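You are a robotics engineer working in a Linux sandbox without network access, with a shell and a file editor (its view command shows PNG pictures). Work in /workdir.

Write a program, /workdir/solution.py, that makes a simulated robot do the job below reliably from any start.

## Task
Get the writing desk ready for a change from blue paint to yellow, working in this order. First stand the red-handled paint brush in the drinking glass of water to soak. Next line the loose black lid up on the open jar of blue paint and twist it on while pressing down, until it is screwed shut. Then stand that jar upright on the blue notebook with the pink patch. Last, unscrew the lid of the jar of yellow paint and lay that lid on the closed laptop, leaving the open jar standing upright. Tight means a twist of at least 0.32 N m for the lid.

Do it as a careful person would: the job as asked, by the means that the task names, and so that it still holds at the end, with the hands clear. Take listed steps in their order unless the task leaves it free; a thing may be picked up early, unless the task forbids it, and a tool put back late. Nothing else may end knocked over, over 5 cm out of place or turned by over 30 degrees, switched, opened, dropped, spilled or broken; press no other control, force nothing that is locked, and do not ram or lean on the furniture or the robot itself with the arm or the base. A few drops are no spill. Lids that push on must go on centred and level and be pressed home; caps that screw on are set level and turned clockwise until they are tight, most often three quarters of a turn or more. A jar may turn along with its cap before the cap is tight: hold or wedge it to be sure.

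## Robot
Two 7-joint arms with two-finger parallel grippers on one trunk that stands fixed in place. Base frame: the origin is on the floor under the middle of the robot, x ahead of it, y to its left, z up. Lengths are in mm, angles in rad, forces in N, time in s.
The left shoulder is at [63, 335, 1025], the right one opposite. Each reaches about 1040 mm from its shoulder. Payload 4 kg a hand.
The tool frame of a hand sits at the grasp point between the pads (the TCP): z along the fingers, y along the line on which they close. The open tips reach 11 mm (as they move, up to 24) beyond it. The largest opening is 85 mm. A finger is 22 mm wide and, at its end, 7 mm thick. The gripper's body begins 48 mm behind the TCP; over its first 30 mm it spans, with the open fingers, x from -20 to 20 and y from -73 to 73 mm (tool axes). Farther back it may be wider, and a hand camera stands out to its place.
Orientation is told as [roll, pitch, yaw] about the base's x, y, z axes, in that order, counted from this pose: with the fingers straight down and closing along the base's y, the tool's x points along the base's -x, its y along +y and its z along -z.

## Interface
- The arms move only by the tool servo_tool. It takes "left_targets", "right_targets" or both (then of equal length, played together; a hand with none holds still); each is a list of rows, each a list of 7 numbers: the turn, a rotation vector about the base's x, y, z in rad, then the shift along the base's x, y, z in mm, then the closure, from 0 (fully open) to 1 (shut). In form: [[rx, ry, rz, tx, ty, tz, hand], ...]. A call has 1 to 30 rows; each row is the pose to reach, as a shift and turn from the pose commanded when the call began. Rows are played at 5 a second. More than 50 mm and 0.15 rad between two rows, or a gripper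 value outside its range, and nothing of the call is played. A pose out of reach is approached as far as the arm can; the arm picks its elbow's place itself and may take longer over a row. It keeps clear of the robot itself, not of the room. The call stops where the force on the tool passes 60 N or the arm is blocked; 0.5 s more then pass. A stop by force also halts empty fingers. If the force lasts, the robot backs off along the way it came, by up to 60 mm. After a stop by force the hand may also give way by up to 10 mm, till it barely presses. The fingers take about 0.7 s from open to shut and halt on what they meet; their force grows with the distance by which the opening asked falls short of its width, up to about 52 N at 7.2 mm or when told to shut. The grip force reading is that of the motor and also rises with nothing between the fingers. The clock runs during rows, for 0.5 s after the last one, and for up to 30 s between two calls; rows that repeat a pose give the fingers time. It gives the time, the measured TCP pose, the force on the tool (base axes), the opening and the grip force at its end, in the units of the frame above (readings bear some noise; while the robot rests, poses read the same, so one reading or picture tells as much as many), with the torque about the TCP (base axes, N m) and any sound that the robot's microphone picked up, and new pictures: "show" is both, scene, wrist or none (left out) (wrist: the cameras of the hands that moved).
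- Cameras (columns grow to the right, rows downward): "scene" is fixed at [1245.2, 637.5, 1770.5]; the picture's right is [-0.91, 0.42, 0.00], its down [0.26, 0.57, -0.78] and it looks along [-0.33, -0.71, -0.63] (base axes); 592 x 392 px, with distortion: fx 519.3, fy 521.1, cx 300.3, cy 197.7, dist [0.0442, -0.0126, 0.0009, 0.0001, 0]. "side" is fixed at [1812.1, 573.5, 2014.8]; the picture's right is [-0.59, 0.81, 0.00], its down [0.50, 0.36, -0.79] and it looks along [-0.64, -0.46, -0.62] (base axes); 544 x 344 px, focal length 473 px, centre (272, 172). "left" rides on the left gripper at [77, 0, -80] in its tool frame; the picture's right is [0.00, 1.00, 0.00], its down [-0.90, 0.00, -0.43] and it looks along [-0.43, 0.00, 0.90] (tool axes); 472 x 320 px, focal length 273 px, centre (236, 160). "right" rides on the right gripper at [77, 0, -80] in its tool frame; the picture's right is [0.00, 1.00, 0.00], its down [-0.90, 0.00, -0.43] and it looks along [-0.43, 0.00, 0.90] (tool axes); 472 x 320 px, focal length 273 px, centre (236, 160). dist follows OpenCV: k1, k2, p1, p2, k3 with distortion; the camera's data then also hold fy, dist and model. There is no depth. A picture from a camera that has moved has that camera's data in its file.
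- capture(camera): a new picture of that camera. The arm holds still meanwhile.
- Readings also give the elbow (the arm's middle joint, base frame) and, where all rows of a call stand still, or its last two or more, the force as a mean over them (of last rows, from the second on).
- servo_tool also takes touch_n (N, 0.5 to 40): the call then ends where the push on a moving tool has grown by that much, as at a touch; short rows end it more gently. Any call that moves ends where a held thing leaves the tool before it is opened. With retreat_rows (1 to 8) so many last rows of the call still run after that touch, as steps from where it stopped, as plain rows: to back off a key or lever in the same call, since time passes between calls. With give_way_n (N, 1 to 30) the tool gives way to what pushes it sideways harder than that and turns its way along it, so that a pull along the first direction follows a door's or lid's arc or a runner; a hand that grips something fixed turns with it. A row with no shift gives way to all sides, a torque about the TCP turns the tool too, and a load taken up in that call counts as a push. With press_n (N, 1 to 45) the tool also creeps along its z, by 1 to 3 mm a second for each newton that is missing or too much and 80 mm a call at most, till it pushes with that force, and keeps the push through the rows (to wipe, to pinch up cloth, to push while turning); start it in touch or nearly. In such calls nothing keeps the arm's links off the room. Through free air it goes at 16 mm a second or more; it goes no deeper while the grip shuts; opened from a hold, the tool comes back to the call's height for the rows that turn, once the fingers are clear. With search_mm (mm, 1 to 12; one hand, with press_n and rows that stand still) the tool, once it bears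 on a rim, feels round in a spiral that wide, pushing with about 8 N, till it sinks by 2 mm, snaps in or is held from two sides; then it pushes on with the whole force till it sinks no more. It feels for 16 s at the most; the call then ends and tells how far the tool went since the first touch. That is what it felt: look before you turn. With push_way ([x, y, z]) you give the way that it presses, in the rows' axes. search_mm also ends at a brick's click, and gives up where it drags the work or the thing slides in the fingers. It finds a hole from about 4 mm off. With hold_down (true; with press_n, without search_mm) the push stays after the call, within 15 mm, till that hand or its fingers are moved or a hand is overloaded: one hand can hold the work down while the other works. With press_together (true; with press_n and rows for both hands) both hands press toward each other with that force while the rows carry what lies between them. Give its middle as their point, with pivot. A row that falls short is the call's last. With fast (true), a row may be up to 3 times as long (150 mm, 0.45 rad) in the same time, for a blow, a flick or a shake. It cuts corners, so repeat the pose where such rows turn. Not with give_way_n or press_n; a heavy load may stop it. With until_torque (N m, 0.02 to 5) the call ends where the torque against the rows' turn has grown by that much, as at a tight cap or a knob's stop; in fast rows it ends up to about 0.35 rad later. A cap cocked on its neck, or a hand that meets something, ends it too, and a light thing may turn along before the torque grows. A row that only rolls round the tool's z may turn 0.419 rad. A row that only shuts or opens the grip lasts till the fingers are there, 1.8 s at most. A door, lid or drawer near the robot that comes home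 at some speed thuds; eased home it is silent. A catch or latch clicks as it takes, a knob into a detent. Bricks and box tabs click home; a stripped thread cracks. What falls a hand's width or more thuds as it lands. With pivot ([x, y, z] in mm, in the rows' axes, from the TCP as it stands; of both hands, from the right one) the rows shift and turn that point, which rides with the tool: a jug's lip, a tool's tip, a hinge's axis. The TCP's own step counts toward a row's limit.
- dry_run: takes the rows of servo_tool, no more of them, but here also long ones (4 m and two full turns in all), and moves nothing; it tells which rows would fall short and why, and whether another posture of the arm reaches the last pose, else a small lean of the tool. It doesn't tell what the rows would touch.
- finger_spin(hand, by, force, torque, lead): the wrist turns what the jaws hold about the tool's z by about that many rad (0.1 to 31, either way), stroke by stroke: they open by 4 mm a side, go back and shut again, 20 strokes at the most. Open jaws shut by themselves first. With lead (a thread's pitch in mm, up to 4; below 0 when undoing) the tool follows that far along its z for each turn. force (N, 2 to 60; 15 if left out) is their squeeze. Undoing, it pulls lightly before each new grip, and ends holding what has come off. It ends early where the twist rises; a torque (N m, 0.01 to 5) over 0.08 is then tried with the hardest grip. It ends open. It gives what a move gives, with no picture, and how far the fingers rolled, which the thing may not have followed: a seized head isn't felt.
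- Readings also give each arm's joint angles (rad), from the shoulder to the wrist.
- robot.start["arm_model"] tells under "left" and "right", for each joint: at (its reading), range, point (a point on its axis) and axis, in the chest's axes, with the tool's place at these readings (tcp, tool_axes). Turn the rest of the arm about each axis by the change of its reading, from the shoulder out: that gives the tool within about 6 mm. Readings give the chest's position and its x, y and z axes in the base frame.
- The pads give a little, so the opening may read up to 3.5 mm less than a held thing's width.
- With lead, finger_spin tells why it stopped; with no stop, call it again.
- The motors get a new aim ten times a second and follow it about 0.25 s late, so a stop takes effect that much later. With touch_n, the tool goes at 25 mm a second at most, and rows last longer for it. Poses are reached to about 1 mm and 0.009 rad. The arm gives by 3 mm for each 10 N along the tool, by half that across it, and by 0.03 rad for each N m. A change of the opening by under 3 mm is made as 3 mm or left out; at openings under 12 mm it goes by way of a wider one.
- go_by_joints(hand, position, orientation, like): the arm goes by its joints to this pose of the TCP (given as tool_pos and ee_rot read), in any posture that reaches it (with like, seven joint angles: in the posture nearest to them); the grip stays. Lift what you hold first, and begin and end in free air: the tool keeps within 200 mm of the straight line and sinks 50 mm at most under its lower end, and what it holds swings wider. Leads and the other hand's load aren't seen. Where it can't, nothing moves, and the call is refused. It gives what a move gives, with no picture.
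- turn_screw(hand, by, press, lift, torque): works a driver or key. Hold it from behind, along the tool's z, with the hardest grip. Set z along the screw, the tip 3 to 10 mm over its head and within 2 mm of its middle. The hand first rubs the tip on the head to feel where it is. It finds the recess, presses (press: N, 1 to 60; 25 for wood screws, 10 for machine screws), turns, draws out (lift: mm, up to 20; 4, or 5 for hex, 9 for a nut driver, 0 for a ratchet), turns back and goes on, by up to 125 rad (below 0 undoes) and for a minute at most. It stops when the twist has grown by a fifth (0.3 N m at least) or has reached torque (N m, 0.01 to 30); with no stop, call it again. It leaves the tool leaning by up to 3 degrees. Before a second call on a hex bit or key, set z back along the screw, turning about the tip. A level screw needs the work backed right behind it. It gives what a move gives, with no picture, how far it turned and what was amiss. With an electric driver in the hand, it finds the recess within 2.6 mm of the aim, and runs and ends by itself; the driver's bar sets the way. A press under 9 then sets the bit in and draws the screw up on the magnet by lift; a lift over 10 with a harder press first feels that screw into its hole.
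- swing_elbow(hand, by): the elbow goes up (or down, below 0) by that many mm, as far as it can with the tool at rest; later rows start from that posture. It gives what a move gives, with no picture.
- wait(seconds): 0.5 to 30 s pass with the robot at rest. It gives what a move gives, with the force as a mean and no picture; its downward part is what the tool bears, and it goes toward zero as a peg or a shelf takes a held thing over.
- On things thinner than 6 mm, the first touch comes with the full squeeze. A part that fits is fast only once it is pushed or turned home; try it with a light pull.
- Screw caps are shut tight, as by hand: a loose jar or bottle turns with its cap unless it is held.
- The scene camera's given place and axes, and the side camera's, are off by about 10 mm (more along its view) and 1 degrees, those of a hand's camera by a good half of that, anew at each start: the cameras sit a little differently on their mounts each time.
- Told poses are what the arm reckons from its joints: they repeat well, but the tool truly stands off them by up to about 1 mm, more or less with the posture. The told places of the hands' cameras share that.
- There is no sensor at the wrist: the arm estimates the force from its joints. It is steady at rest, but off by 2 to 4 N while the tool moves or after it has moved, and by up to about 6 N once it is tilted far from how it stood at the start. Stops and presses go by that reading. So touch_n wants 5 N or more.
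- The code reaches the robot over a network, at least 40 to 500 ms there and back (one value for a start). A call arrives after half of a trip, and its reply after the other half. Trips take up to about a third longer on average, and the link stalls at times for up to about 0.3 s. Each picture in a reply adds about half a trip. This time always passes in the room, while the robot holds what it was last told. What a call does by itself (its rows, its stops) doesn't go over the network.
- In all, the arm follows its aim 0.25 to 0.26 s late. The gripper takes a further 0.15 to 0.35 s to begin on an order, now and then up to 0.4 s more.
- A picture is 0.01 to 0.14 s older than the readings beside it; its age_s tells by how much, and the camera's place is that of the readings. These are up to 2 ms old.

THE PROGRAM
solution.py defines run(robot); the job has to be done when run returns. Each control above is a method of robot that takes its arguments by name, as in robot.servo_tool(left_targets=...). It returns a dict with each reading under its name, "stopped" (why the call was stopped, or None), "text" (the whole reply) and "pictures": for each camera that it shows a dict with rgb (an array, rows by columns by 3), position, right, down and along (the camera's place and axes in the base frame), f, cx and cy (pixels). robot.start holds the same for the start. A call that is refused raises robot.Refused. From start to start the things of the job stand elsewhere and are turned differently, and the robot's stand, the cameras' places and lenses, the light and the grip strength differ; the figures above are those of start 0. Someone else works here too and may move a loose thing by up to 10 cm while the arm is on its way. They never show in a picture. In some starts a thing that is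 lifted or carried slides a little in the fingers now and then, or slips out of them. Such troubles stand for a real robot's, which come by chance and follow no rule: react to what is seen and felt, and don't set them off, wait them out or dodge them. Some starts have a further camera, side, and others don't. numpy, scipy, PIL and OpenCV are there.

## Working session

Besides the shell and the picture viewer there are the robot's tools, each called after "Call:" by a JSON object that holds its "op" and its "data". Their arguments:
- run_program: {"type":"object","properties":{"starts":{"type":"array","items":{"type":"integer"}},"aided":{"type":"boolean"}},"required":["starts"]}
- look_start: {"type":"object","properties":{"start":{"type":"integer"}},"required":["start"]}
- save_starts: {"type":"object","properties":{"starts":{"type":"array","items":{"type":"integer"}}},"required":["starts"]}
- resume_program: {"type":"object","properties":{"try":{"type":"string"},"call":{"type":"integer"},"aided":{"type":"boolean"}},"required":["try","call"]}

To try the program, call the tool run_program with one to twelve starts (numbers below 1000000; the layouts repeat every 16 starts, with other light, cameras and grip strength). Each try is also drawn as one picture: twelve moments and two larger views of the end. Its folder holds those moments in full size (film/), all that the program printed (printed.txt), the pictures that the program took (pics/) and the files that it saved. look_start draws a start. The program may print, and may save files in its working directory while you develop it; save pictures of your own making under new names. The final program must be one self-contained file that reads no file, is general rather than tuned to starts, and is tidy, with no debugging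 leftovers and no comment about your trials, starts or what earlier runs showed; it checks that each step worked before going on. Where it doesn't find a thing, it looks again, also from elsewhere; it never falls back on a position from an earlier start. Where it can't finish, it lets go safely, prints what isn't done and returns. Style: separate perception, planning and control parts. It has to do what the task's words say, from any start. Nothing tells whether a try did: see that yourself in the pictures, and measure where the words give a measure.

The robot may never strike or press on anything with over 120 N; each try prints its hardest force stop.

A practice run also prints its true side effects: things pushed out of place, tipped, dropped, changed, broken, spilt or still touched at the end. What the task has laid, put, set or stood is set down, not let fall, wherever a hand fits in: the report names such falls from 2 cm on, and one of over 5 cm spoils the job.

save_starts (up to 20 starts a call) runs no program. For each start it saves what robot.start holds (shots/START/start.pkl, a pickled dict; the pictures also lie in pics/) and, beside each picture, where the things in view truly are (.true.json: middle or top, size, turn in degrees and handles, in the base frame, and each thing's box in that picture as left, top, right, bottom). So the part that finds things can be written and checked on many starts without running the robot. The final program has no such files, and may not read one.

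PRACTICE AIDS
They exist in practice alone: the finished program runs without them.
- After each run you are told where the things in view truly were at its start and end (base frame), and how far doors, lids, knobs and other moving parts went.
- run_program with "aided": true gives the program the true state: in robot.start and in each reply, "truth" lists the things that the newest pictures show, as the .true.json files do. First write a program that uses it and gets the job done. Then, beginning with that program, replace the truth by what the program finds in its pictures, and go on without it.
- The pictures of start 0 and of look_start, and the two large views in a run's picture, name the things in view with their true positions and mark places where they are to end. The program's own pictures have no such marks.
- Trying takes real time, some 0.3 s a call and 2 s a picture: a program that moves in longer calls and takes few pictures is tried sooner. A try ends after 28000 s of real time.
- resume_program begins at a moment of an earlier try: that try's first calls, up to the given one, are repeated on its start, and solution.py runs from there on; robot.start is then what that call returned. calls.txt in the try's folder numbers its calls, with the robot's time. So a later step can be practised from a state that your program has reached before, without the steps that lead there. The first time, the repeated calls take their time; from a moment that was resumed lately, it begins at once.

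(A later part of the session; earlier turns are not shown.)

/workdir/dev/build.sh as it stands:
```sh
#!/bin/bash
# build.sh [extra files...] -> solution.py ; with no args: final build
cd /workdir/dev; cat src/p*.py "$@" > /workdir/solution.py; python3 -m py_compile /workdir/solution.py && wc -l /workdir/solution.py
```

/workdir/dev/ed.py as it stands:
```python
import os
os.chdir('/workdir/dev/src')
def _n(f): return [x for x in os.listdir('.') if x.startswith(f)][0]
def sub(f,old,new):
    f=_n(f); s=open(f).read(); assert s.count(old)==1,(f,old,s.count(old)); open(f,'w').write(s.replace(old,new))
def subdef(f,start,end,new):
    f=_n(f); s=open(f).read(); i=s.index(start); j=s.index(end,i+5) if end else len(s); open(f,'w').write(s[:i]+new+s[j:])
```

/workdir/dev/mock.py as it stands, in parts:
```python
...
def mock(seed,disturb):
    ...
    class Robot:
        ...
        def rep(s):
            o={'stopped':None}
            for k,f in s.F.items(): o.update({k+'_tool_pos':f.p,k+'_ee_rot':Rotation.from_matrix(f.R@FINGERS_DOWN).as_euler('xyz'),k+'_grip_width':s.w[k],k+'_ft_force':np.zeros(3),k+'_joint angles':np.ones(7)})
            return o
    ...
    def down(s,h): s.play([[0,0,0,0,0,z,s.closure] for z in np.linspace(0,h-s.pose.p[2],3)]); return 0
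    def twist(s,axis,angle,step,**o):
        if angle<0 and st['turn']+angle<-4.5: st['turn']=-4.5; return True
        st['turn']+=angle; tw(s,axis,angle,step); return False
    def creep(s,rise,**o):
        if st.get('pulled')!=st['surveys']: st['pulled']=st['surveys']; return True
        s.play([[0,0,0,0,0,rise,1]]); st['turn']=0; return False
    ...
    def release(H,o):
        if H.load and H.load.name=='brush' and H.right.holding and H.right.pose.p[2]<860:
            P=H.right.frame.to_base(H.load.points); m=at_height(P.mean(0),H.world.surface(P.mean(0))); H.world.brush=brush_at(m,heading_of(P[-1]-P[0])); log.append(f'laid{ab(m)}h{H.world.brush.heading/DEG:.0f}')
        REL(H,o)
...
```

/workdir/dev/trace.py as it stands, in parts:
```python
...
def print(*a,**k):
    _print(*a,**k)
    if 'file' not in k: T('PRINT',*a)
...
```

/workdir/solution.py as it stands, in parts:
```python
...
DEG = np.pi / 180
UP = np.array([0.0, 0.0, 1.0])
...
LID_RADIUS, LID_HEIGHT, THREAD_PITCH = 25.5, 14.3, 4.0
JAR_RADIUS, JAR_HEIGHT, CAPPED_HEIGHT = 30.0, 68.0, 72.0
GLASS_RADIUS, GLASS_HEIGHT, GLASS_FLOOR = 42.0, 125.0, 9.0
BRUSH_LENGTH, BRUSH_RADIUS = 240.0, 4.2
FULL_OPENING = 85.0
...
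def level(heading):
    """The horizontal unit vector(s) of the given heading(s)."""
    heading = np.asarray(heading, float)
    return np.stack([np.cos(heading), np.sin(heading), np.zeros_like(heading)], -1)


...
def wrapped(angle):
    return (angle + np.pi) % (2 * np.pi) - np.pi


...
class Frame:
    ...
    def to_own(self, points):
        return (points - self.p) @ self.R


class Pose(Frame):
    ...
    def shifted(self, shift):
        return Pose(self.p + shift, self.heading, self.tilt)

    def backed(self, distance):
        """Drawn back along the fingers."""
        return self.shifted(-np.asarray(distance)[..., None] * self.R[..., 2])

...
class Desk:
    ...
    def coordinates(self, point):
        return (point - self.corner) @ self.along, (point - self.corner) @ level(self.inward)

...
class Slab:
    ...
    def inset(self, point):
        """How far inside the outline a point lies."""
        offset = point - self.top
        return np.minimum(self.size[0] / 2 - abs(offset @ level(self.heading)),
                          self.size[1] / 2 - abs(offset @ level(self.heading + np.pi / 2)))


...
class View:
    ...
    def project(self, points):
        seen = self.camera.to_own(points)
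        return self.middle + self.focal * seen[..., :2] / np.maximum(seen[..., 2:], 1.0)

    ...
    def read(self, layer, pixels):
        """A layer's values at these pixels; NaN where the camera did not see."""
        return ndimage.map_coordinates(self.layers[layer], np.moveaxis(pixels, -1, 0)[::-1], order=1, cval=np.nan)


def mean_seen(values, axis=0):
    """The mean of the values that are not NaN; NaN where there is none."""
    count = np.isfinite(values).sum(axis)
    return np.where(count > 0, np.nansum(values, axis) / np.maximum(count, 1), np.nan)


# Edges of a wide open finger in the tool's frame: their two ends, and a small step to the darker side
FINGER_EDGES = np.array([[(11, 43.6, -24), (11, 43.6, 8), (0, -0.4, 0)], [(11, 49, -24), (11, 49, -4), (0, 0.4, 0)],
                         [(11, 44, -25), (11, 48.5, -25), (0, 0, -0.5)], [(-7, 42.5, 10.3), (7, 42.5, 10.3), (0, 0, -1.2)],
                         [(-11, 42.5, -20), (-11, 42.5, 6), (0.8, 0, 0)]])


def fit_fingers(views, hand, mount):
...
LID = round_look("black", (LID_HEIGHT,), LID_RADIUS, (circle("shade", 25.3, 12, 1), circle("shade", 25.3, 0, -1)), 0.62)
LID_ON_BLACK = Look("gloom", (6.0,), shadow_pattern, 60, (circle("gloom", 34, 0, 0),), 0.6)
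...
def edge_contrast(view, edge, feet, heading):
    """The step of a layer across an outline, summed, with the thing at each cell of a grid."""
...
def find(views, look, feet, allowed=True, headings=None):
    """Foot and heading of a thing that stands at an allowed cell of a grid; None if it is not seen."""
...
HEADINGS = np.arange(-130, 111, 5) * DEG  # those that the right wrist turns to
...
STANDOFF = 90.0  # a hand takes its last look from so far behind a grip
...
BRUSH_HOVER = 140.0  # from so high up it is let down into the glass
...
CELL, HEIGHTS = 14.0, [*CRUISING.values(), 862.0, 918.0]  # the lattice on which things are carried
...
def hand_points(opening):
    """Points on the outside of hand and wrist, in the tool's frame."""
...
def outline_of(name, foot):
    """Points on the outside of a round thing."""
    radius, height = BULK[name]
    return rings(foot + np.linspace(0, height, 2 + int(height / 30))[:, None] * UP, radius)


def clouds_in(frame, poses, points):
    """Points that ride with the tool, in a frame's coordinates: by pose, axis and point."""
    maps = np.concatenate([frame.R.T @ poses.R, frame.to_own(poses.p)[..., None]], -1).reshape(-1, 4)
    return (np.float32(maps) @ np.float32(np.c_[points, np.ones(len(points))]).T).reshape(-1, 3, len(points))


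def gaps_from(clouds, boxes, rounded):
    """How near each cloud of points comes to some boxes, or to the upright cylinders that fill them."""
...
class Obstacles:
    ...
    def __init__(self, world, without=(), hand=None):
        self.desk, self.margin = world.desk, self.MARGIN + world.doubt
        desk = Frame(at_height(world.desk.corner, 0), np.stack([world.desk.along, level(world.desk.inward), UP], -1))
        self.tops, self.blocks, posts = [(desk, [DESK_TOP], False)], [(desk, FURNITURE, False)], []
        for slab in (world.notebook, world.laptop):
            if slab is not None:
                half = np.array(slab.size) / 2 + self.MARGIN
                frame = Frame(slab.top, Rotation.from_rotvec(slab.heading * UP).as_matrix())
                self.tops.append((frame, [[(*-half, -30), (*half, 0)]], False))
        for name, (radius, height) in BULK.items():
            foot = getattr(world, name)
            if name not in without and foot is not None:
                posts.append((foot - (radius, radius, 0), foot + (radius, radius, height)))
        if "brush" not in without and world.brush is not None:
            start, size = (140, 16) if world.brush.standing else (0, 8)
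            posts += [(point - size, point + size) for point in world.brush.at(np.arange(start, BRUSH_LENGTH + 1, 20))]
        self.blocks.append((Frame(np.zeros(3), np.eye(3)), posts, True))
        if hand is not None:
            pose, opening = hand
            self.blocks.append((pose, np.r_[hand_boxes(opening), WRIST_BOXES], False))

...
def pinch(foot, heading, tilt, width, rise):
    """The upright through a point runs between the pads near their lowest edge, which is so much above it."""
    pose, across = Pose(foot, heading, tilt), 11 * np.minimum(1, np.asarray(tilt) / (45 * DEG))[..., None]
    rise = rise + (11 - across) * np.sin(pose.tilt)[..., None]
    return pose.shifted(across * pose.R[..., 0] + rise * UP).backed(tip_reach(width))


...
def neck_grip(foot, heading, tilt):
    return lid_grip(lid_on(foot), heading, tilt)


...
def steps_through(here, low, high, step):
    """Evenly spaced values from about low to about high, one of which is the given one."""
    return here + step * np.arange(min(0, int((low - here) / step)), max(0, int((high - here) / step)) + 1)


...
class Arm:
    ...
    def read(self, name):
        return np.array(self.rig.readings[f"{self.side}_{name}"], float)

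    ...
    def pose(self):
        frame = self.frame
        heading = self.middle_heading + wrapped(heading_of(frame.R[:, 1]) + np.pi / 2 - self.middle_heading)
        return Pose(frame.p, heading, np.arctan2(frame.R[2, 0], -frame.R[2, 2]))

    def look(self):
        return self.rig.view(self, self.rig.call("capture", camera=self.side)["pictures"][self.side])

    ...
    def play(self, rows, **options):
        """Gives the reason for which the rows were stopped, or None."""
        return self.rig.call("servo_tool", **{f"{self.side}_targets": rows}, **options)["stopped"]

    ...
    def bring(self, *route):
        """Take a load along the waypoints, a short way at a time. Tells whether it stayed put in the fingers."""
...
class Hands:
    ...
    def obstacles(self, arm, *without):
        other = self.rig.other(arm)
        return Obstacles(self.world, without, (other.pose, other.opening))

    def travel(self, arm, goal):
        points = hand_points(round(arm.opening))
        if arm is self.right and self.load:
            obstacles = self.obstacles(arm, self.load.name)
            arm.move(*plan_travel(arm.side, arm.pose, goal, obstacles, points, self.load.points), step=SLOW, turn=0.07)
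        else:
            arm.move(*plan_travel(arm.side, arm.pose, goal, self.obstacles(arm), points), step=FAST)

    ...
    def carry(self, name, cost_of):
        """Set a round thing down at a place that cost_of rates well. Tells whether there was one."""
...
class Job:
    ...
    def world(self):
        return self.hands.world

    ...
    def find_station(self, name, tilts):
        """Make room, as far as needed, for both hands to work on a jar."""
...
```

```bash
cd /workdir; grep -H "" runs/0[1-3][0-9]_start*/printed.txt | grep -v "All steps" | sed -e 's/runs\///; s/\/printed.txt//' | grep -E "no longer|no sign" | cut -c1-170 | uniq -c | head -40; awk 'length>120 {print FILENAME": "FNR": "$0}' dev/src/p*.py; python3 - <<'E'
import ast,collections,re
src=open('/workdir/solution.py').read(); t=ast.parse(src)
defs=set()
for n in ast.walk(t):
    if isinstance(n,(ast.FunctionDef,ast.ClassDef)): defs.add(n.name)
    if isinstance(n,ast.Name) and isinstance(n.ctx,ast.Store): defs.add(n.id)
    if isinstance(n,ast.Attribute) and isinstance(n.ctx,ast.Store): defs.add(n.attr)
    if isinstance(n,ast.alias): defs.add(n.name)
    if isinstance(n,ast.arg): defs.add(n.arg)
print([d for d in defs if len(re.findall(r'\b'+re.escape(d)+r'\b',src))<2])
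for f in ast.walk(t):
    if isinstance(f,ast.FunctionDef):
        loads={n.id for n in ast.walk(f) if isinstance(n,ast.Name) and isinstance(n.ctx,ast.Load)}
        st={n.id for n in ast.walk(f) if isinstance(n,ast.Name) and isinstance(n.ctx,ast.Store)}|{a.arg for a in f.args.args}
        u=st-loads-{'_','self'}
        if u: print(f.name,u)
E
```

```text
      1 015_start7:Stopping: there is no sign of the blue jar and the yellow jar and the lid.
      1 016_start15:Stopping: there is no sign of the blue jar and the yellow jar.
     13 019_start1:While trying to screw the lid onto the blue jar: the lid is no longer where it was.
      4 019_start11:While trying to screw the lid onto the blue jar: the lid is no longer where it was.
      4 019_start3:While trying to screw the lid onto the blue jar: the lid is no longer where it was.
     15 019_start4:While trying to look the desk over: there is no sign of the lid.
     14 019_start9:While trying to screw the lid onto the blue jar: the lid is no longer where it was.
      1 021_start1010:While trying to look the desk over: there is no sign of the brush.
      1 021_start1010:While trying to look the desk over: there is no sign of the notebook and the brush and the blue jar and the yellow jar.
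      2 021_start1010:While trying to look the desk over: there is no sign of the notebook and the brush.
      2 021_start1010:While trying to look the desk over: there is no sign of the notebook and the brush and the blue jar and the yellow jar.
      5 021_start1010:While trying to look the desk over: there is no sign of the notebook and the brush.
      2 021_start1010:While trying to look the desk over: there is no sign of the notebook and the brush and the blue jar and the yellow jar.
     14 021_start1118:While trying to look the desk over: there is no sign of the brush.
     10 030_start2057:While trying to stand the brush in the glass: the lid is no longer where it was.
      1 030_start2092:While looking the desk over: there is no sign of the notebook.
      1 030_start2092:Stopping: there is no sign of the notebook.
dev/src/p2_perception.py: 89:                              ramp(light + abs(green), 1.3, 1.5) * ramp(light, 0.85, 1.05)], 0),  # either, under the lamp
dev/src/p2_perception.py: 112:                          [(11, 44, -25), (11, 48.5, -25), (0, 0, -0.5)], [(-7, 42.5, 10.3), (7, 42.5, 10.3), (0, 0, -1.2)],
dev/src/p2_perception.py: 302:         contrast = np.array([sum(edge_contrast(view, edge, feet, heading + turn) for view in views for edge in look.edges)
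dev/src/p2_perception.py: 384:     redness = np.nan_to_num(mean_seen(np.array([view.read("streak", view.project(handles)) for view in views]))).mean(-1)
dev/src/p2_perception.py: 399:     return (along > 10 + rim) & (along < 820) & (deep > rim) & (deep < 400 - rim) & ((along > 255 + rim) | (deep < 235 - rim))
dev/src/p2_perception.py: 441:         lid = find(views, LID, feet, allowed) or world.laptop and find(views, LID_ON_BLACK, feet, world.laptop.inset(feet) > 22)
dev/src/p3_planning.py: 112:         room, above = (np.min([gaps_from(clouds_in(frame, poses, points), *shapes) for frame, *shapes in solids], 0) - margin
dev/src/p3_planning.py: 146:     return pinch(foot + np.asarray(place)[..., None] * level(heading), wrapped(heading + turn), tilt, 2 * BRUSH_RADIUS, 1.2)
dev/src/p3_planning.py: 257:         poses = handle.grip(foot, *np.meshgrid(HEADINGS, np.arange(least, min(least + 8, handle.tilts[1]) + 1, 4) * DEG))
dev/src/p3_planning.py: 281:     cells = [steps_through(here, *span, CELL) for here, span in zip(world.desk.coordinates(foot), ((35, 900), (34, 400)))]
dev/src/p3_planning.py: 307:         return np.r_[hand_points(handle.width), grip.to_own(np.r_[outline_of(carry.name, foot), outline_of(carry.name, sagged)[:12]])]
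dev/src/p3_planning.py: 338:         a, b = (index[tuple(slice(max(0, -way * d), size - max(0, way * d)) for d, size in zip(move, room.shape))].ravel()
dev/src/p3_planning.py: 344:     graph = sparse.csr_matrix((np.concatenate(weights), (np.concatenate(starts), np.concatenate(ends))), (room.size,) * 2)
dev/src/p3_planning.py: 481:     room = np.min([obstacles.room("right", poses.shifted(rise * UP), points) for rise in (0, BRUSH_HOVER / 2, BRUSH_HOVER)]
dev/src/p4_control.py: 132:         stop = self.play([[0.0] * 5 + [z, self.closure] for z in np.linspace(0, rise, count + 1)[1:].tolist()], **options)
dev/src/p5_skills.py: 136:         arrived = self.right.bring(self.right.pose.shifted((carry.route[0].p[2] - self.right.pose.p[2]) * UP), *carry.route[1:])
dev/src/p5_skills.py: 151:         self.travel(self.right, neck_grip(getattr(self.world, name), np.mean(station.sweep), station.tilt).backed(STANDOFF))
dev/src/p5_skills.py: 300:             self.release(min(FULL_OPENING, self.right.opening + 16) if self.right.holding else max(self.right.opening, 20))
dev/src/p6_job.py: 95:             station = self.find_station("yellow_jar", sorted(np.arange(0, 37, 6) * DEG, key=lambda tilt: (tilt < enough, tilt)))
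['__getitem__', 'JAR_HEIGHT', 'numpy']
```

```bash
cd /workdir/dev; python3 - <<'E'
from ed import *
sub('p1','JAR_RADIUS, JAR_HEIGHT, CAPPED_HEIGHT = 30.0, 68.0, 72.0','JAR_RADIUS, CAPPED_HEIGHT = 30.0, 72.0')
sub('p2','''0.85, 1.05)], 0),  # either, under the lamp''','''0.85, 1.05)], 0),  # under the lamp''')
sub('p2','''FINGER_EDGES = np.array([[(11, 43.6, -24), (11, 43.6, 8), (0, -0.4, 0)], [(11, 49, -24), (11, 49, -4), (0, 0.4, 0)],
                         [(11, 44, -25), (11, 48.5, -25), (0, 0, -0.5)], [(-7, 42.5, 10.3), (7, 42.5, 10.3), (0, 0, -1.2)],
''','''FINGER_EDGES = np.array([[(11, 43.6, -24), (11, 43.6, 8), (0, -0.4, 0)],
                         [(11, 49, -24), (11, 49, -4), (0, 0.4, 0)],
                         [(11, 44, -25), (11, 48.5, -25), (0, 0, -0.5)],
                         [(-7, 42.5, 10.3), (7, 42.5, 10.3), (0, 0, -1.2)],
''')
sub('p2','''        contrast = np.array([sum(edge_contrast(view, edge, feet, heading + turn) for view in views for edge in look.edges)
                             for turn in turns])''','''        contrast = np.array([sum(edge_contrast(view, edge, feet, heading + turn)
                                 for view in views for edge in look.edges) for turn in turns])''')
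sub('p2','''    redness = np.nan_to_num(mean_seen(np.array([view.read("streak", view.project(handles)) for view in views]))).mean(-1)
''','''    streaks = np.array([view.read("streak", view.project(handles)) for view in views])
    redness = np.nan_to_num(mean_seen(streaks)).mean(-1)
''')
sub('p2','''    return (along > 10 + rim) & (along < 820) & (deep > rim) & (deep < 400 - rim) & ((along > 255 + rim) | (deep < 235 - rim))
''','''    off_tray = (along > 255 + rim) | (deep < 235 - rim)
    return (along > 10 + rim) & (along < 820) & (deep > rim) & (deep < 400 - rim) & off_tray
''')
sub('p2','''        lid = find(views, LID, feet, allowed) or world.laptop and find(views, LID_ON_BLACK, feet, world.laptop.inset(feet) > 22)
''','''        lid = find(views, LID, feet, allowed)
        if world.laptop and not lid:
            lid = find(views, LID_ON_BLACK, feet, world.laptop.inset(feet) > 22)
''')
sub('p3','''        room, above = (np.min([gaps_from(clouds_in(frame, poses, points), *shapes) for frame, *shapes in solids], 0) - margin
                       for solids, margin in ((self.blocks, self.margin), (self.tops, self.TOP_MARGIN)))
''','''        def gaps(solids):
            return np.min([gaps_from(clouds_in(frame, poses, points), *shapes) for frame, *shapes in solids], 0)

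        room, above = gaps(self.blocks) - self.margin, gaps(self.tops) - self.TOP_MARGIN
''')
sub('p3','''    return pinch(foot + np.asarray(place)[..., None] * level(heading), wrapped(heading + turn), tilt, 2 * BRUSH_RADIUS, 1.2)
''','''    spot = foot + np.asarray(place)[..., None] * level(heading)
    return pinch(spot, wrapped(heading + turn), tilt, 2 * BRUSH_RADIUS, 1.2)
''')
sub('p3','''        poses = handle.grip(foot, *np.meshgrid(HEADINGS, np.arange(least, min(least + 8, handle.tilts[1]) + 1, 4) * DEG))
''','''        tilts = np.arange(least, min(least + 8, handle.tilts[1]) + 1, 4) * DEG
        poses = handle.grip(foot, *np.meshgrid(HEADINGS, tilts))
''')
sub('p3','''    foot = getattr(world, name)
    cells = [steps_through(here, *span, CELL) for here, span in zip(world.desk.coordinates(foot), ((35, 900), (34, 400)))]
''','''    foot = getattr(world, name)
    along, deep = world.desk.coordinates(foot)
    cells = steps_through(along, 35, 900, CELL), steps_through(deep, 34, 400, CELL)
''')
sub('p3','''        return np.r_[hand_points(handle.width), grip.to_own(np.r_[outline_of(carry.name, foot), outline_of(carry.name, sagged)[:12]])]
''','''        load = np.r_[outline_of(carry.name, foot), outline_of(carry.name, sagged)[:12]]
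        return np.r_[hand_points(handle.width), grip.to_own(load)]
''')
sub('p3','''        a, b = (index[tuple(slice(max(0, -way * d), size - max(0, way * d)) for d, size in zip(move, room.shape))].ravel()
                for way in (1, -1))
''','''        a, b = (index[tuple(slice(max(0, -d), size - max(0, d)) for d, size in zip(way, room.shape))].ravel()
                for way in (move, np.negative(move)))
''')
sub('p3','''    graph = sparse.csr_matrix((np.concatenate(weights), (np.concatenate(starts), np.concatenate(ends))), (room.size,) * 2)
''','''    links = np.concatenate(starts), np.concatenate(ends)
    graph = sparse.csr_matrix((np.concatenate(weights), links), (room.size, room.size))
''')
sub('p3','''    room = np.min([obstacles.room("right", poses.shifted(rise * UP), points) for rise in (0, BRUSH_HOVER / 2, BRUSH_HOVER)]
''','''    room = np.min([obstacles.room("right", poses.shifted(share * BRUSH_HOVER * UP), points) for share in (0, 0.5, 1)]
''')
sub('p4','''        stop = self.play([[0.0] * 5 + [z, self.closure] for z in np.linspace(0, rise, count + 1)[1:].tolist()], **options)
''','''        rows = [[0.0] * 5 + [z, self.closure] for z in np.linspace(0, rise, count + 1)[1:].tolist()]
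        stop = self.play(rows, **options)
''')
sub('p5','''        arrived = self.right.bring(self.right.pose.shifted((carry.route[0].p[2] - self.right.pose.p[2]) * UP), *carry.route[1:])
''','''        lifted = self.right.pose.shifted((carry.route[0].p[2] - self.right.pose.p[2]) * UP)
        arrived = self.right.bring(lifted, *carry.route[1:])
''')
sub('p5','''        self.travel(self.right, neck_grip(getattr(self.world, name), np.mean(station.sweep), station.tilt).backed(STANDOFF))
''','''        grip = neck_grip(getattr(self.world, name), np.mean(station.sweep), station.tilt)
        self.travel(self.right, grip.backed(STANDOFF))
''')
sub('p5','''            self.release(min(FULL_OPENING, self.right.opening + 16) if self.right.holding else max(self.right.opening, 20))
''','''            opening = self.right.opening
            self.release(min(FULL_OPENING, opening + 16) if self.right.holding else max(opening, 20))
''')
sub('p6','''            station = self.find_station("yellow_jar", sorted(np.arange(0, 37, 6) * DEG, key=lambda tilt: (tilt < enough, tilt)))
''','''            tilts = sorted(np.arange(0, 37, 6) * DEG, key=lambda tilt: (tilt < enough, tilt))
            station = self.find_station("yellow_jar", tilts)
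''')
E
sed -i 's/def twist(s,axis,angle,step,\*\*o):/def twist(s,axis,angle,**o):/; s/tw(s,axis,angle,step)/tw(s,axis,angle)/; s/k+.._ft_force.:np.zeros(3),/&/' mock.py
python3 - <<'E'
s=open('/workdir/dev/mock.py').read()
s=s.replace("k+'_ft_force':np.zeros(3),","k+'_ft_force':np.zeros(3),k+'_ft_torque':np.array([0,0,1.*(st['turn']<=-4.5)]),")
s=s.replace("        if st.get('pulled')!=st['surveys']","        if not o: return False\n        if st.get('pulled')!=st['surveys']")
open('/workdir/dev/mock.py','w').write(s)
E
./build.sh; awk 'length>120' ../solution.py | wc -l; export OMP_NUM_THREADS=1; (python3 mock.py 0 1 2 3 4 5 6 7 > /tmp/m1.txt 2>&1 & sleep 5; python3 mock.py 8 9 10 11 12 13 14 15 > /tmp/m2.txt 2>&1; wait); cut -c1-260 /tmp/m1.txt /tmp/m2.txt
```

```text
1798 /workdir/solution.py
0
0 g(385,153) b(345,296) [blue jar t12 z41>(345,59)] lean-68 [blue jar t8 z35>(135,130)] [lid lid t6 z16>(327,75)] [lid lid t48 z101>(603,306)] DONE 24s
1 g(450,202) b(424,299) [blue neck t20 z12>(367,72)] lean-36 [blue jar t0 z35>(131,131)] [lid lid t36 z16>(717,73)] DONE 9s
2 g(320,257) b(424,112) [blue jar t0 z12>(423,84)] lean-95 [blue jar t0 z35>(143,126)] [lid lid t36 z17>(685,128)] DONE 10s
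3 g(441,265) b(420,73) lean7 [blue jar t0 z35>(127,129)] [lid lid t6 z16>(442,75)] [lid lid t36 z41>(718,142)] DONE 12s
4 g(330,207) b(404,303) [lid lid t0 z35>(153,123)] [glas glass t72 z12>(302,180)] [blue jar t28 z12>(378,80)] lean-39 [blue jar t0 z35>(140,135)] [lid lid t12 z16>(439,74)] [lid lid t44 z41>(672,154)] DONE 23s
5 g(330,269) b(333,160) [blue jar t8 z12>(361,76)] lean-36 [blue jar t0 z35>(137,133)] [lid lid t6 z16>(497,217)] DONE 14s
6 g(315,267) b(387,133) [blue jar t0 z12>(387,76)] lean-66 [blue jar t0 z35>(135,132)] [lid lid t30 z16>(647,129)] DONE 9s
7 g(319,184) b(361,51) lean-57 (way rL 0s +336) [blue jar t0 z35>(139,133)] [lid lid t24 z16>(493,257)] DONE 10s
8 g(337,201) b(430,149) [blue jar t8 z12>(387,80)] lean-28 [blue jar t0 z35>(135,132)] [lid lid t24 z16>(423,88)] [lid lid t24 z41>(605,144)] DONE 17s
9 g(386,121) b(392,284) [lid lid t8 z35>(153,121)] [blue jar t24 z12>(266,74)] lean-36 [blue jar t0 z35>(138,128)] [lid lid t12 z16>(284,74)] [lid lid t48 z101>(711,100)] DONE 20s
10 g(501,281) b(383,152) [blue jar t0 z12>(383,82)] lean-33 [blue jar t0 z35>(131,136)] [lid lid t6 z16>(438,91)] [lid lid t60 z101>(750,197)] DONE 14s
11 g(385,141) b(356,277) [blue jar t12 z41>(343,67)] [lid lid t8 z35>(153,123)] lean-37 [blue jar t20 z35>(133,137)] [lid lid t30 z16>(672,88)] DONE 20s
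12 g(336,277) b(410,86) lean-69 [blue jar t0 z35>(131,130)] [lid lid t6 z16>(438,75)] [lid lid t48 z41>(698,210)] DONE 11s
13 g(335,281) b(503,164) [blue jar t24 z12>(376,80)] lean-73 [blue jar t0 z35>(138,139)] [lid lid t36 z16>(646,114)] DONE 9s
14 g(361,250) b(503,254) [blue jar t16 z12>(377,86)] lean2 [blue jar t0 z35>(137,128)] [lid lid t36 z16>(687,170)] DONE 14s
15 g(342,271) b(378,125) [blue jar t0 z12>(378,83)] lean-54 [blue jar t0 z35>(138,128)] [lid lid t36 z16>(520,270)] DONE 11s
```

```bash
cd /workdir/dev; ./build.sh; cp ../solution.py final_v1.py
```

```text
1798 /workdir/solution.py
```

Call:
{"op": "run_program", "data": {"starts": [4000,4017,4036,4053,4071,4089]}}

```text
start 4000: the program ran to its end; ended at 695 s after 349 calls; force stops 0; side effects: none; picture: runs/041_start4000/film.png
truly, at the start (base frame, mm): paint brush middle [469.0, -532.0, 776.0], turned -135.0 degrees; paint jar middle [815.0, -496.0, 795.0], turned -139.0 degrees; notebook middle [541.0, -541.0, 766.0], turned 138.0 degrees; paint jar middle [785.0, -234.0, 795.0], turned 135.0 degrees; laptop middle [1088.0, -288.0, 766.0], turned 46.0 degrees; desk lamp arm middle [621.0, -737.0, 1034.0], turned to -0.3 degrees (shut -10.0, open 80.0); desk lamp switch middle [598.0, -670.0, 795.0], turned to -0.0 degrees (shut 0.0, open 50.0); desk lamp middle [617.0, -695.0, 789.0], turned 135.0 degrees; potted snake plant middle [375.0, -847.0, 895.0], turned 135.0 degrees; charm drawing middle [568.0, -878.0, 1009.0], turned 171.0 degrees; desk lamp head middle [683.0, -682.0, 1223.0], turned to 0.0 degrees (shut -50.0, open 10.0); desk tray middle [686.0, -679.0, 783.0], turned 135.0 degrees; charm drawing middle [567.0, -878.0, 1145.0], turned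 171.0 degrees; lid middle [616.0, -389.0, 769.0], turned 134.0 degrees; stone middle [305.0, -813.0, 807.0], turned 171.0 degrees; glasses case middle [755.0, -691.0, 784.0], turned 139.0 degrees
truly, at the end (base frame, mm): paint brush middle [762.0, -388.0, 878.0], turned -115.0 degrees; water glass top [742.0, -366.0, 770.0], turned 94.0 degrees; paint jar middle [549.0, -524.0, 806.0], turned -97.0 degrees; notebook middle [541.0, -541.0, 766.0], turned 138.0 degrees; paint jar middle [790.0, -238.0, 795.0], turned 135.0 degrees; laptop middle [1088.0, -288.0, 766.0], turned 46.0 degrees; pin box middle [1004.0, -467.0, 1168.0], turned -135.0 degrees; sticker pack middle [1082.0, -389.0, 1178.0], turned -135.0 degrees; drinking glass middle [742.0, -366.0, 823.0], turned 94.0 degrees; woven desk mat middle [934.0, -276.0, 761.0], its own corners [[1313.0, -157.0, 761.0], [1058.0, 103.0, 761.0], [558.0, -386.0, 761.0], [812.0, -645.0, 761.0]], 100% lying open; lid middle [1014.0, -323.0, 785.0], turned 102.0 degrees; bead box middle [1075.0, -396.0, 1294.0], turned -135.0 degrees; postcard pack middle [993.0, -477.0, 1297.0], turned -135.0 degrees; greeting note middle [1089.0, -466.0, 960.0], turned -135.0 degrees; binder clip jaw middle [875.0, -590.0, 1139.0], turned to -0.0 degrees (shut 0.0, open 30.0); binder clip middle [878.0, -593.0, 1135.0], turned 135.0 degrees
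truly, parts that move: desk lamp arm turns from -10 (shut) to 80 (open) degrees: -0.3 at the start, -0.3 to -0.3 on the way, -0.3 at the end; desk lamp switch turns from 0 (shut) to 50 (open) degrees: -0 at the start, -0 to -0 on the way, -0 at the end; desk lamp head turns from -50 (shut) to 10 (open) degrees: 0 at the start, 0 to 0.1 on the way, 0.1 at the end; binder clip jaw turns from 0 (shut) to 30 (open) degrees: -0 at the start, -0 to -0 on the way, -0 at the end; binder clip jaw turns from 0 (shut) to 30 (open) degrees: -0 at the start, -0 to -0 on the way, -0 at the end; binder clip jaw turns from 0 (shut) to 30 (open) degrees: -0 at the start, -0 to -0 on the way, -0 at the end; binder clip jaw turns from 0 (shut) to 30 (open) degrees: -0 at the start, -0 to -0 on the way, -0 at the end; writing desk drawer slides from 0 (shut) to 270 (open) mm: 0 at the start, 0 to 0 on the way, 0 at the end
All steps are done.

start 4017: the program ran to its end; ended at 538 s after 284 calls; force stops 0; side effects: none; picture: runs/041_start4017/film.png
truly, at the start (base frame, mm): paint brush middle [469.0, -532.0, 776.0], turned -135.0 degrees; water glass top [822.0, -355.0, 770.0], turned -57.0 degrees; paint jar middle [872.0, -442.0, 795.0], turned 55.0 degrees; notebook middle [541.0, -541.0, 766.0], turned 138.0 degrees; paint jar middle [786.0, -234.0, 795.0], turned 135.0 degrees; laptop middle [1021.0, -124.0, 766.0], turned -55.0 degrees; desk lamp arm middle [621.0, -737.0, 1034.0], turned to -0.3 degrees (shut -10.0, open 80.0); desk lamp head middle [683.0, -682.0, 1223.0], turned to 0.0 degrees (shut -50.0, open 10.0); charm drawing middle [567.0, -878.0, 1145.0], turned 171.0 degrees; potted snake plant middle [375.0, -847.0, 895.0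], turned 135.0 degrees; charm drawing middle [568.0, -878.0, 1009.0], turned 171.0 degrees; knitted scarf middle [349.0, 177.0, 699.0], its own corners [[333.0, 95.0, 504.0], [515.0, 234.0, 557.0], [347.0, 238.0, 382.0], [291.0, 152.0, 388.0]], 12% lying open; desk lamp switch middle [598.0, -670.0, 795.0], turned to -0.0 degrees (shut 0.0, open 50.0); charm drawing middle [566.0, -878.0, 1284.0], turned 171.0 degrees; stone middle [305.0, -813.0, 807.0], turned 171.0 degrees; desk lamp middle [617.0, -695.0, 789.0], turned 135.0 degrees
truly, at the end (base frame, mm): paint brush middle [847.0, -371.0, 878.0], turned -123.0 degrees; water glass top [822.0, -355.0, 770.0], turned -57.0 degrees; paint jar middle [544.0, -512.0, 806.0], turned 49.0 degrees; notebook middle [541.0, -541.0, 766.0], turned 138.0 degrees; paint jar middle [785.0, -237.0, 795.0], turned 133.0 degrees; laptop middle [1024.0, -124.0, 766.0], turned -55.0 degrees; drinking glass middle [822.0, -355.0, 823.0], turned -57.0 degrees; pin box middle [1004.0, -467.0, 1168.0], turned -135.0 degrees; sticker pack middle [1082.0, -389.0, 1178.0], turned -135.0 degrees; woven desk mat middle [934.0, -276.0, 761.0], its own corners [[1313.0, -157.0, 761.0], [1059.0, 102.0, 761.0], [558.0, -385.0, 761.0], [812.0, -645.0, 761.0]], 100% lying open; lid middle [921.0, -78.0, 785.0], turned 54.0 degrees; bead box middle [1075.0, -396.0, 1294.0], turned -135.0 degrees; postcard pack middle [993.0, -477.0, 1297.0], turned -135.0 degrees; greeting note middle [1089.0, -466.0, 960.0], turned -135.0 degrees; binder clip jaw middle [875.0, -590.0, 1139.0], turned to -0.0 degrees (shut 0.0, open 30.0); brush pen middle [926.0, -578.0, 995.0], turned -135.0 degrees
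truly, parts that move: desk lamp arm turns from -10 (shut) to 80 (open) degrees: -0.3 at the start, -0.3 to -0.3 on the way, -0.3 at the end; desk lamp head turns from -50 (shut) to 10 (open) degrees: 0 at the start, 0 to 0.1 on the way, 0.1 at the end; desk lamp switch turns from 0 (shut) to 50 (open) degrees: -0 at the start, -0 to -0 on the way, -0 at the end; binder clip jaw turns from 0 (shut) to 30 (open) degrees: -0 at the start, -0 to -0 on the way, -0 at the end; binder clip jaw turns from 0 (shut) to 30 (open) degrees: -0 at the start, -0 to -0 on the way, -0 at the end; binder clip jaw turns from 0 (shut) to 30 (open) degrees: -0 at the start, -0 to -0 on the way, -0 at the end; laptop lid turns from 0 (shut) to 105 (open) degrees: -0 at the start, -0 to -0 on the way, -0 at the end; binder clip jaw turns from 0 (shut) to 30 (open) degrees: -0 at the start, -0 to -0 on the way, -0 at the end
All steps are done.

start 4036: the program ran to its end; ended at 177 s after 94 calls; force stops 0; side effects: fig is still touched; picture: runs/041_start4036/film.png
truly, at the start (base frame, mm): paint brush middle [504.0, -497.0, 776.0], turned -135.0 degrees; water glass top [776.0, -408.0, 770.0], turned -126.0 degrees; paint jar middle [897.0, -424.0, 795.0], turned 128.0 degrees; notebook middle [576.0, -506.0, 766.0], turned 138.0 degrees; paint jar middle [821.0, -198.0, 795.0], turned 135.0 degrees; laptop middle [1078.0, -109.0, 766.0], turned -19.0 degrees; potted snake plant middle [410.0, -812.0, 895.0], turned 135.0 degrees; window planter middle [141.0, -726.0, 915.0], turned 171.0 degrees; desk lamp arm middle [657.0, -702.0, 1034.0], turned to -0.3 degrees (shut -10.0, open 80.0); stone middle [340.0, -778.0, 807.0], turned 171.0 degrees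; desk lamp switch middle [633.0, -634.0, 795.0], turned to -0.0 degrees (shut 0.0, open 50.0); charm drawing middle [603.0, -843.0, 1009.0], turned 171.0 degrees; desk lamp head middle [719.0, -646.0, 1223.0], turned to 0.0 degrees (shut -50.0, open 10.0); charm drawing middle [602.0, -843.0, 1145.0], turned 171.0 degrees; lid middle [651.0, -354.0, 769.0], turned 135.0 degrees; desk lamp middle [653.0, -660.0, 789.0], turned 135.0 degrees
truly, at the end (base frame, mm): paint brush middle [504.0, -497.0, 776.0], turned -135.0 degrees; water glass top [736.0, -410.0, 770.0], turned -127.0 degrees; paint jar middle [708.0, -276.0, 795.0], turned 96.0 degrees; notebook middle [576.0, -506.0, 766.0], turned 138.0 degrees; paint jar middle [821.0, -198.0, 795.0], turned 135.0 degrees; laptop middle [1078.0, -109.0, 766.0], turned -19.0 degrees; desk lamp head middle [719.0, -646.0, 1223.0], turned to 0.0 degrees (shut -50.0, open 10.0); lid middle [821.0, -199.0, 826.0], turned 135.0 degrees; desk lamp arm middle [657.0, -702.0, 1034.0], turned to -0.3 degrees (shut -10.0, open 80.0); fair pass middle [798.0, -692.0, 1285.0], turned -135.0 degrees; fair pass middle [835.0, -658.0, 1250.0], turned -135.0 degrees; binder clip jaw middle [887.0, -578.0, 1264.0], turned to -0.0 degrees (shut 0.0, open 30.0); binder clip jaw middle [887.0, -578.0, 1139.0], turned to -0.0 degrees (shut 0.0, open 30.0); fair pass middle [786.0, -680.0, 1395.0], turned -135.0 degrees; fair pass middle [812.0, -706.0, 1220.0], turned -135.0 degrees; fair pass middle [849.0, -672.0, 1210.0], turned -135.0 degrees
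truly, parts that move: desk lamp arm turns from -10 (shut) to 80 (open) degrees: -0.3 at the start, -0.3 to -0.3 on the way, -0.3 at the end; desk lamp switch turns from 0 (shut) to 50 (open) degrees: -0 at the start, -0 to -0 on the way, -0 at the end; desk lamp head turns from -50 (shut) to 10 (open) degrees: 0 at the start, 0 to 0 on the way, 0 at the end; binder clip jaw turns from 0 (shut) to 30 (open) degrees: -0 at the start, -0 to -0 on the way, -0 at the end; binder clip jaw turns from 0 (shut) to 30 (open) degrees: -0 at the start, -0 to -0 on the way, -0 at the end; binder clip jaw turns from 0 (shut) to 30 (open) degrees: -0 at the start, -0 to -0 on the way, -0 at the end; binder clip jaw turns from 0 (shut) to 30 (open) degrees: -0 at the start, -0 to -0 on the way, -0 at the end; binder clip jaw turns from 0 (shut) to 30 (open) degrees: -0 at the start, -0 to -0 on the way, -0 at the end
While looking the desk over: servo_tool was refused: row 1 steps farther than a row can; nothing moved.
Stopping: there is no free way for the right hand.
Not done: stand the brush in the glass; screw the lid onto the blue jar; stand the blue jar on the notebook; lay the yellow jar's lid on the laptop.

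start 4053: the program ran to its end; ended at 508 s after 272 calls; force stops 0; side effects: none; picture: runs/041_start4053/film.png
truly, at the start (base frame, mm): paint brush middle [398.0, -462.0, 776.0], turned -135.0 degrees; water glass top [714.0, -416.0, 770.0], turned 89.0 degrees; paint jar middle [639.0, -337.0, 795.0], turned -148.0 degrees; notebook middle [470.0, -470.0, 766.0], turned 138.0 degrees; paint jar middle [715.0, -163.0, 795.0], turned 135.0 degrees; laptop middle [916.0, -237.0, 766.0], turned -136.0 degrees; desk lamp arm middle [551.0, -667.0, 1034.0], turned to -0.3 degrees (shut -10.0, open 80.0); desk lamp switch middle [527.0, -599.0, 795.0], turned to -0.0 degrees (shut 0.0, open 50.0); desk lamp head middle [613.0, -611.0, 1223.0], turned to 0.0 degrees (shut -50.0, open 10.0); desk lamp middle [547.0, -625.0, 789.0], turned 135.0 degrees; charm drawing middle [497.0, -808.0, 1009.0], turned 171.0 degrees; desk tray middle [615.0, -608.0, 783.0], turned 135.0 degrees; fair pass middle [706.0, -671.0, 1220.0], turned -135.0 degrees; charm drawing middle [496.0, -808.0, 1145.0], turned 171.0 degrees; fair pass middle [743.0, -637.0, 1210.0], turned -135.0 degrees; binder clip jaw middle [781.0, -542.0, 1139.0], turned to -0.0 degrees (shut 0.0, open 30.0)
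truly, at the end (base frame, mm): paint brush middle [724.0, -443.0, 878.0], turned -123.0 degrees; water glass top [714.0, -416.0, 770.0], turned 89.0 degrees; paint jar middle [480.0, -459.0, 806.0], turned -108.0 degrees; notebook middle [470.0, -470.0, 766.0], turned 138.0 degrees; paint jar middle [715.0, -166.0, 795.0], turned 132.0 degrees; laptop middle [916.0, -237.0, 766.0], turned -136.0 degrees; pin box middle [933.0, -396.0, 1168.0], turned -135.0 degrees; sticker pack middle [1011.0, -318.0, 1178.0], turned -135.0 degrees; lid middle [795.0, -263.0, 784.0], turned 103.0 degrees; woven desk mat middle [863.0, -205.0, 761.0], its own corners [[1243.0, -86.0, 761.0], [988.0, 173.0, 761.0], [487.0, -315.0, 761.0], [742.0, -575.0, 761.0]], 100% lying open; laptop lid middle [914.0, -235.0, 775.0], turned to -0.0 degrees (shut 0.0, open 105.0); bead box middle [1004.0, -325.0, 1294.0], turned -135.0 degrees; postcard pack middle [923.0, -407.0, 1297.0], turned -135.0 degrees; greeting note middle [1018.0, -396.0, 960.0], turned -135.0 degrees; binder clip jaw middle [804.0, -520.0, 1139.0], turned to -0.0 degrees (shut 0.0, open 30.0); brush pen middle [856.0, -508.0, 995.0], turned -135.0 degrees
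truly, parts that move: desk lamp arm turns from -10 (shut) to 80 (open) degrees: -0.3 at the start, -0.3 to -0.3 on the way, -0.3 at the end; desk lamp switch turns from 0 (shut) to 50 (open) degrees: -0 at the start, -0 to -0 on the way, -0 at the end; desk lamp head turns from -50 (shut) to 10 (open) degrees: 0 at the start, 0 to 0.1 on the way, 0.1 at the end; binder clip jaw turns from 0 (shut) to 30 (open) degrees: -0 at the start, -0 to -0 on the way, -0 at the end; binder clip jaw turns from 0 (shut) to 30 (open) degrees: -0 at the start, -0 to -0 on the way, -0 at the end; binder clip jaw turns from 0 (shut) to 30 (open) degrees: -0 at the start, -0 to -0 on the way, -0 at the end; binder clip jaw turns from 0 (shut) to 30 (open) degrees: -0 at the start, -0 to -0 on the way, -0 at the end; binder clip jaw turns from 0 (shut) to 30 (open) degrees: -0 at the start, -0 to -0 on the way, -0 at the end
All steps are done.

start 4071: the program ran to its end; ended at 1438 s after 584 calls; force stops 0; side effects: none; picture: runs/041_start4071/film.png
truly, at the start (base frame, mm): paint brush middle [469.0, -532.0, 776.0], turned -135.0 degrees; water glass top [717.0, -436.0, 770.0], turned -21.0 degrees; paint jar middle [653.0, -311.0, 795.0], turned -152.0 degrees; notebook middle [541.0, -541.0, 766.0], turned 138.0 degrees; paint jar middle [785.0, -234.0, 795.0], turned 135.0 degrees; laptop middle [996.0, -317.0, 766.0], turned 53.0 degrees; desk lamp arm middle [621.0, -737.0, 1034.0], turned to -0.3 degrees (shut -10.0, open 80.0); desk lamp head middle [683.0, -682.0, 1223.0], turned to 0.0 degrees (shut -50.0, open 10.0); lid middle [615.0, -389.0, 769.0], turned 135.0 degrees; knitted scarf middle [349.0, 177.0, 699.0], its own corners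 [[333.0, 95.0, 504.0], [515.0, 234.0, 557.0], [347.0, 238.0, 382.0], [291.0, 152.0, 388.0]], 12% lying open; desk lamp switch middle [598.0, -670.0, 795.0], turned to -0.0 degrees (shut 0.0, open 50.0); drinking glass middle [717.0, -435.0, 823.0], turned -21.0 degrees; desk lamp middle [617.0, -695.0, 789.0], turned 135.0 degrees; potted snake plant middle [375.0, -847.0, 895.0], turned 135.0 degrees; charm drawing middle [567.0, -878.0, 1145.0], turned 171.0 degrees; charm drawing middle [568.0, -878.0, 1009.0], turned 171.0 degrees
truly, at the end (base frame, mm): paint brush middle [458.0, -546.0, 776.0], turned -133.0 degrees; water glass top [717.0, -436.0, 770.0], turned -21.0 degrees; paint jar middle [653.0, -311.0, 795.0], turned -152.0 degrees; notebook middle [541.0, -541.0, 766.0], turned 138.0 degrees; paint jar middle [785.0, -234.0, 795.0], turned 135.0 degrees; laptop middle [996.0, -317.0, 766.0], turned 53.0 degrees; desk lamp arm middle [621.0, -737.0, 1034.0], turned to -0.3 degrees (shut -10.0, open 80.0); desk lamp switch middle [598.0, -670.0, 795.0], turned to -0.0 degrees (shut 0.0, open 50.0); desk lamp middle [617.0, -695.0, 789.0], turned 135.0 degrees; desk tray middle [686.0, -679.0, 783.0], turned 135.0 degrees; lid middle [615.0, -389.0, 769.0], turned 135.0 degrees; potted snake plant middle [375.0, -847.0, 895.0], turned 135.0 degrees; charm drawing middle [568.0, -878.0, 1009.0], turned 171.0 degrees; drinking glass middle [717.0, -435.0, 823.0], turned -21.0 degrees; lid middle [786.0, -234.0, 826.0], turned 135.0 degrees; desk lamp head middle [683.0, -682.0, 1223.0], turned to 0.0 degrees (shut -50.0, open 10.0)
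truly, parts that move: desk lamp arm turns from -10 (shut) to 80 (open) degrees: -0.3 at the start, -0.3 to -0.3 on the way, -0.3 at the end; desk lamp head turns from -50 (shut) to 10 (open) degrees: 0 at the start, 0 to 0 on the way, 0 at the end; desk lamp switch turns from 0 (shut) to 50 (open) degrees: -0 at the start, -0 to -0 on the way, -0 at the end; binder clip jaw turns from 0 (shut) to 30 (open) degrees: -0 at the start, -0 to -0 on the way, -0 at the end; binder clip jaw turns from 0 (shut) to 30 (open) degrees: -0 at the start, -0 to -0 on the way, -0 at the end; binder clip jaw turns from 0 (shut) to 30 (open) degrees: -0 at the start, -0 to -0 on the way, -0 at the end; binder clip jaw turns from 0 (shut) to 30 (open) degrees: -0 at the start, -0 to -0 on the way, -0 at the end; laptop lid turns from 0 (shut) to 105 (open) degrees: -0 at the start, -0 to -0 on the way, -0 at the end
While trying to stand the brush in the glass: the brush is not to be seen in the hand.
While trying to stand the brush in the glass: the brush is not to be seen in the hand.
While trying to stand the brush in the glass: the brush is not to be seen in the hand.
While trying to stand the brush in the glass: the brush is not to be seen in the hand.
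While trying to stand the brush in the glass: the brush is not to be seen in the hand.
While trying to stand the brush in the glass: the brush is not to be seen in the hand.
While trying to stand the brush in the glass: the brush is not to be seen in the hand.
While trying to stand the brush in the glass: the brush is not to be seen in the hand.
While trying to stand the brush in the glass: the brush is not to be seen in the hand.
While trying to stand the brush in the glass: the brush is not to be seen in the hand.
While trying to stand the brush in the glass: the brush is not to be seen in the hand.
While trying to stand the brush in the glass: the brush is not to be seen in the hand.
While trying to stand the brush in the glass: the brush is not to be seen in the hand.
While trying to stand the brush in the glass: the brush is not to be seen in the hand.
While trying to stand the brush in the glass: the brush is not to be seen in the hand.
While trying to stand the brush in the glass: the brush is not to be seen in the hand.
Stopping: too many attempts have failed.
Not done: stand the brush in the glass; screw the lid onto the blue jar; stand the blue jar on the notebook; lay the yellow jar's lid on the laptop.

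start 4089: the program ran to its end; ended at 626 s after 339 calls; force stops 0; side effects: none; picture: runs/041_start4089/film.png
truly, at the start (base frame, mm): paint brush middle [504.0, -497.0, 776.0], turned -135.0 degrees; paint jar middle [875.0, -419.0, 795.0], turned 171.0 degrees; notebook middle [576.0, -506.0, 766.0], turned 138.0 degrees; paint jar middle [821.0, -198.0, 795.0], turned 135.0 degrees; laptop middle [1052.0, -98.0, 766.0], turned -53.0 degrees; desk lamp arm middle [657.0, -702.0, 1034.0], turned to -0.3 degrees (shut -10.0, open 80.0); desk lamp switch middle [633.0, -634.0, 795.0], turned to -0.0 degrees (shut 0.0, open 50.0); desk lamp middle [653.0, -660.0, 789.0], turned 135.0 degrees; desk lamp head middle [719.0, -646.0, 1223.0], turned to 0.0 degrees (shut -50.0, open 10.0); charm drawing middle [603.0, -843.0, 1009.0], turned 171.0 degrees; potted snake plant middle [410.0, -812.0, 895.0], turned 135.0 degrees; lid middle [651.0, -354.0, 769.0], turned 135.0 degrees; desk tray middle [721.0, -644.0, 783.0], turned 135.0 degrees; charm drawing middle [602.0, -843.0, 1145.0], turned 171.0 degrees; stone middle [340.0, -778.0, 807.0], turned 171.0 degrees; fair pass middle [812.0, -706.0, 1220.0], turned -135.0 degrees
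truly, at the end (base frame, mm): paint brush middle [777.0, -328.0, 878.0], turned -125.0 degrees; water glass top [755.0, -308.0, 770.0], turned 31.0 degrees; paint jar middle [589.0, -491.0, 806.0], turned -129.0 degrees; notebook middle [576.0, -506.0, 766.0], turned 138.0 degrees; paint jar middle [822.0, -204.0, 795.0], turned 132.0 degrees; laptop middle [1052.0, -98.0, 766.0], turned -53.0 degrees; pin box middle [1039.0, -431.0, 1168.0], turned -135.0 degrees; sticker pack middle [1117.0, -354.0, 1178.0], turned -135.0 degrees; drinking glass middle [755.0, -308.0, 824.0], turned 31.0 degrees; woven desk mat middle [969.0, -241.0, 761.0], its own corners [[1349.0, -122.0, 761.0], [1094.0, 138.0, 761.0], [595.0, -351.0, 761.0], [848.0, -610.0, 761.0]], 100% lying open; lid middle [999.0, -77.0, 785.0], turned -109.0 degrees; bead box middle [1110.0, -361.0, 1294.0], turned -135.0 degrees; postcard pack middle [1029.0, -442.0, 1297.0], turned -135.0 degrees; greeting note middle [1124.0, -431.0, 960.0], turned -135.0 degrees; laptop lid middle [1051.0, -99.0, 775.0], turned to -0.0 degrees (shut 0.0, open 105.0); binder clip jaw middle [910.0, -555.0, 1139.0], turned to -0.0 degrees (shut 0.0, open 30.0)
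truly, parts that move: desk lamp arm turns from -10 (shut) to 80 (open) degrees: -0.3 at the start, -0.3 to -0.3 on the way, -0.3 at the end; desk lamp switch turns from 0 (shut) to 50 (open) degrees: -0 at the start, -0 to -0 on the way, -0 at the end; desk lamp head turns from -50 (shut) to 10 (open) degrees: 0 at the start, 0 to 0.1 on the way, 0.1 at the end; binder clip jaw turns from 0 (shut) to 30 (open) degrees: -0 at the start, -0 to -0 on the way, -0 at the end; laptop lid turns from 0 (shut) to 105 (open) degrees: -0 at the start, -0 to -0 on the way, -0 at the end; binder clip jaw turns from 0 (shut) to 30 (open) degrees: -0 at the start, -0 to -0 on the way, -0 at the end; binder clip jaw turns from 0 (shut) to 30 (open) degrees: -0 at the start, -0 to -0 on the way, -0 at the end; binder clip jaw turns from 0 (shut) to 30 (open) degrees: -0 at the start, -0 to -0 on the way, -0 at the end
While trying to lay the yellow jar's lid on the laptop: there is no way for the lid to the laptop.
All steps are done.
```

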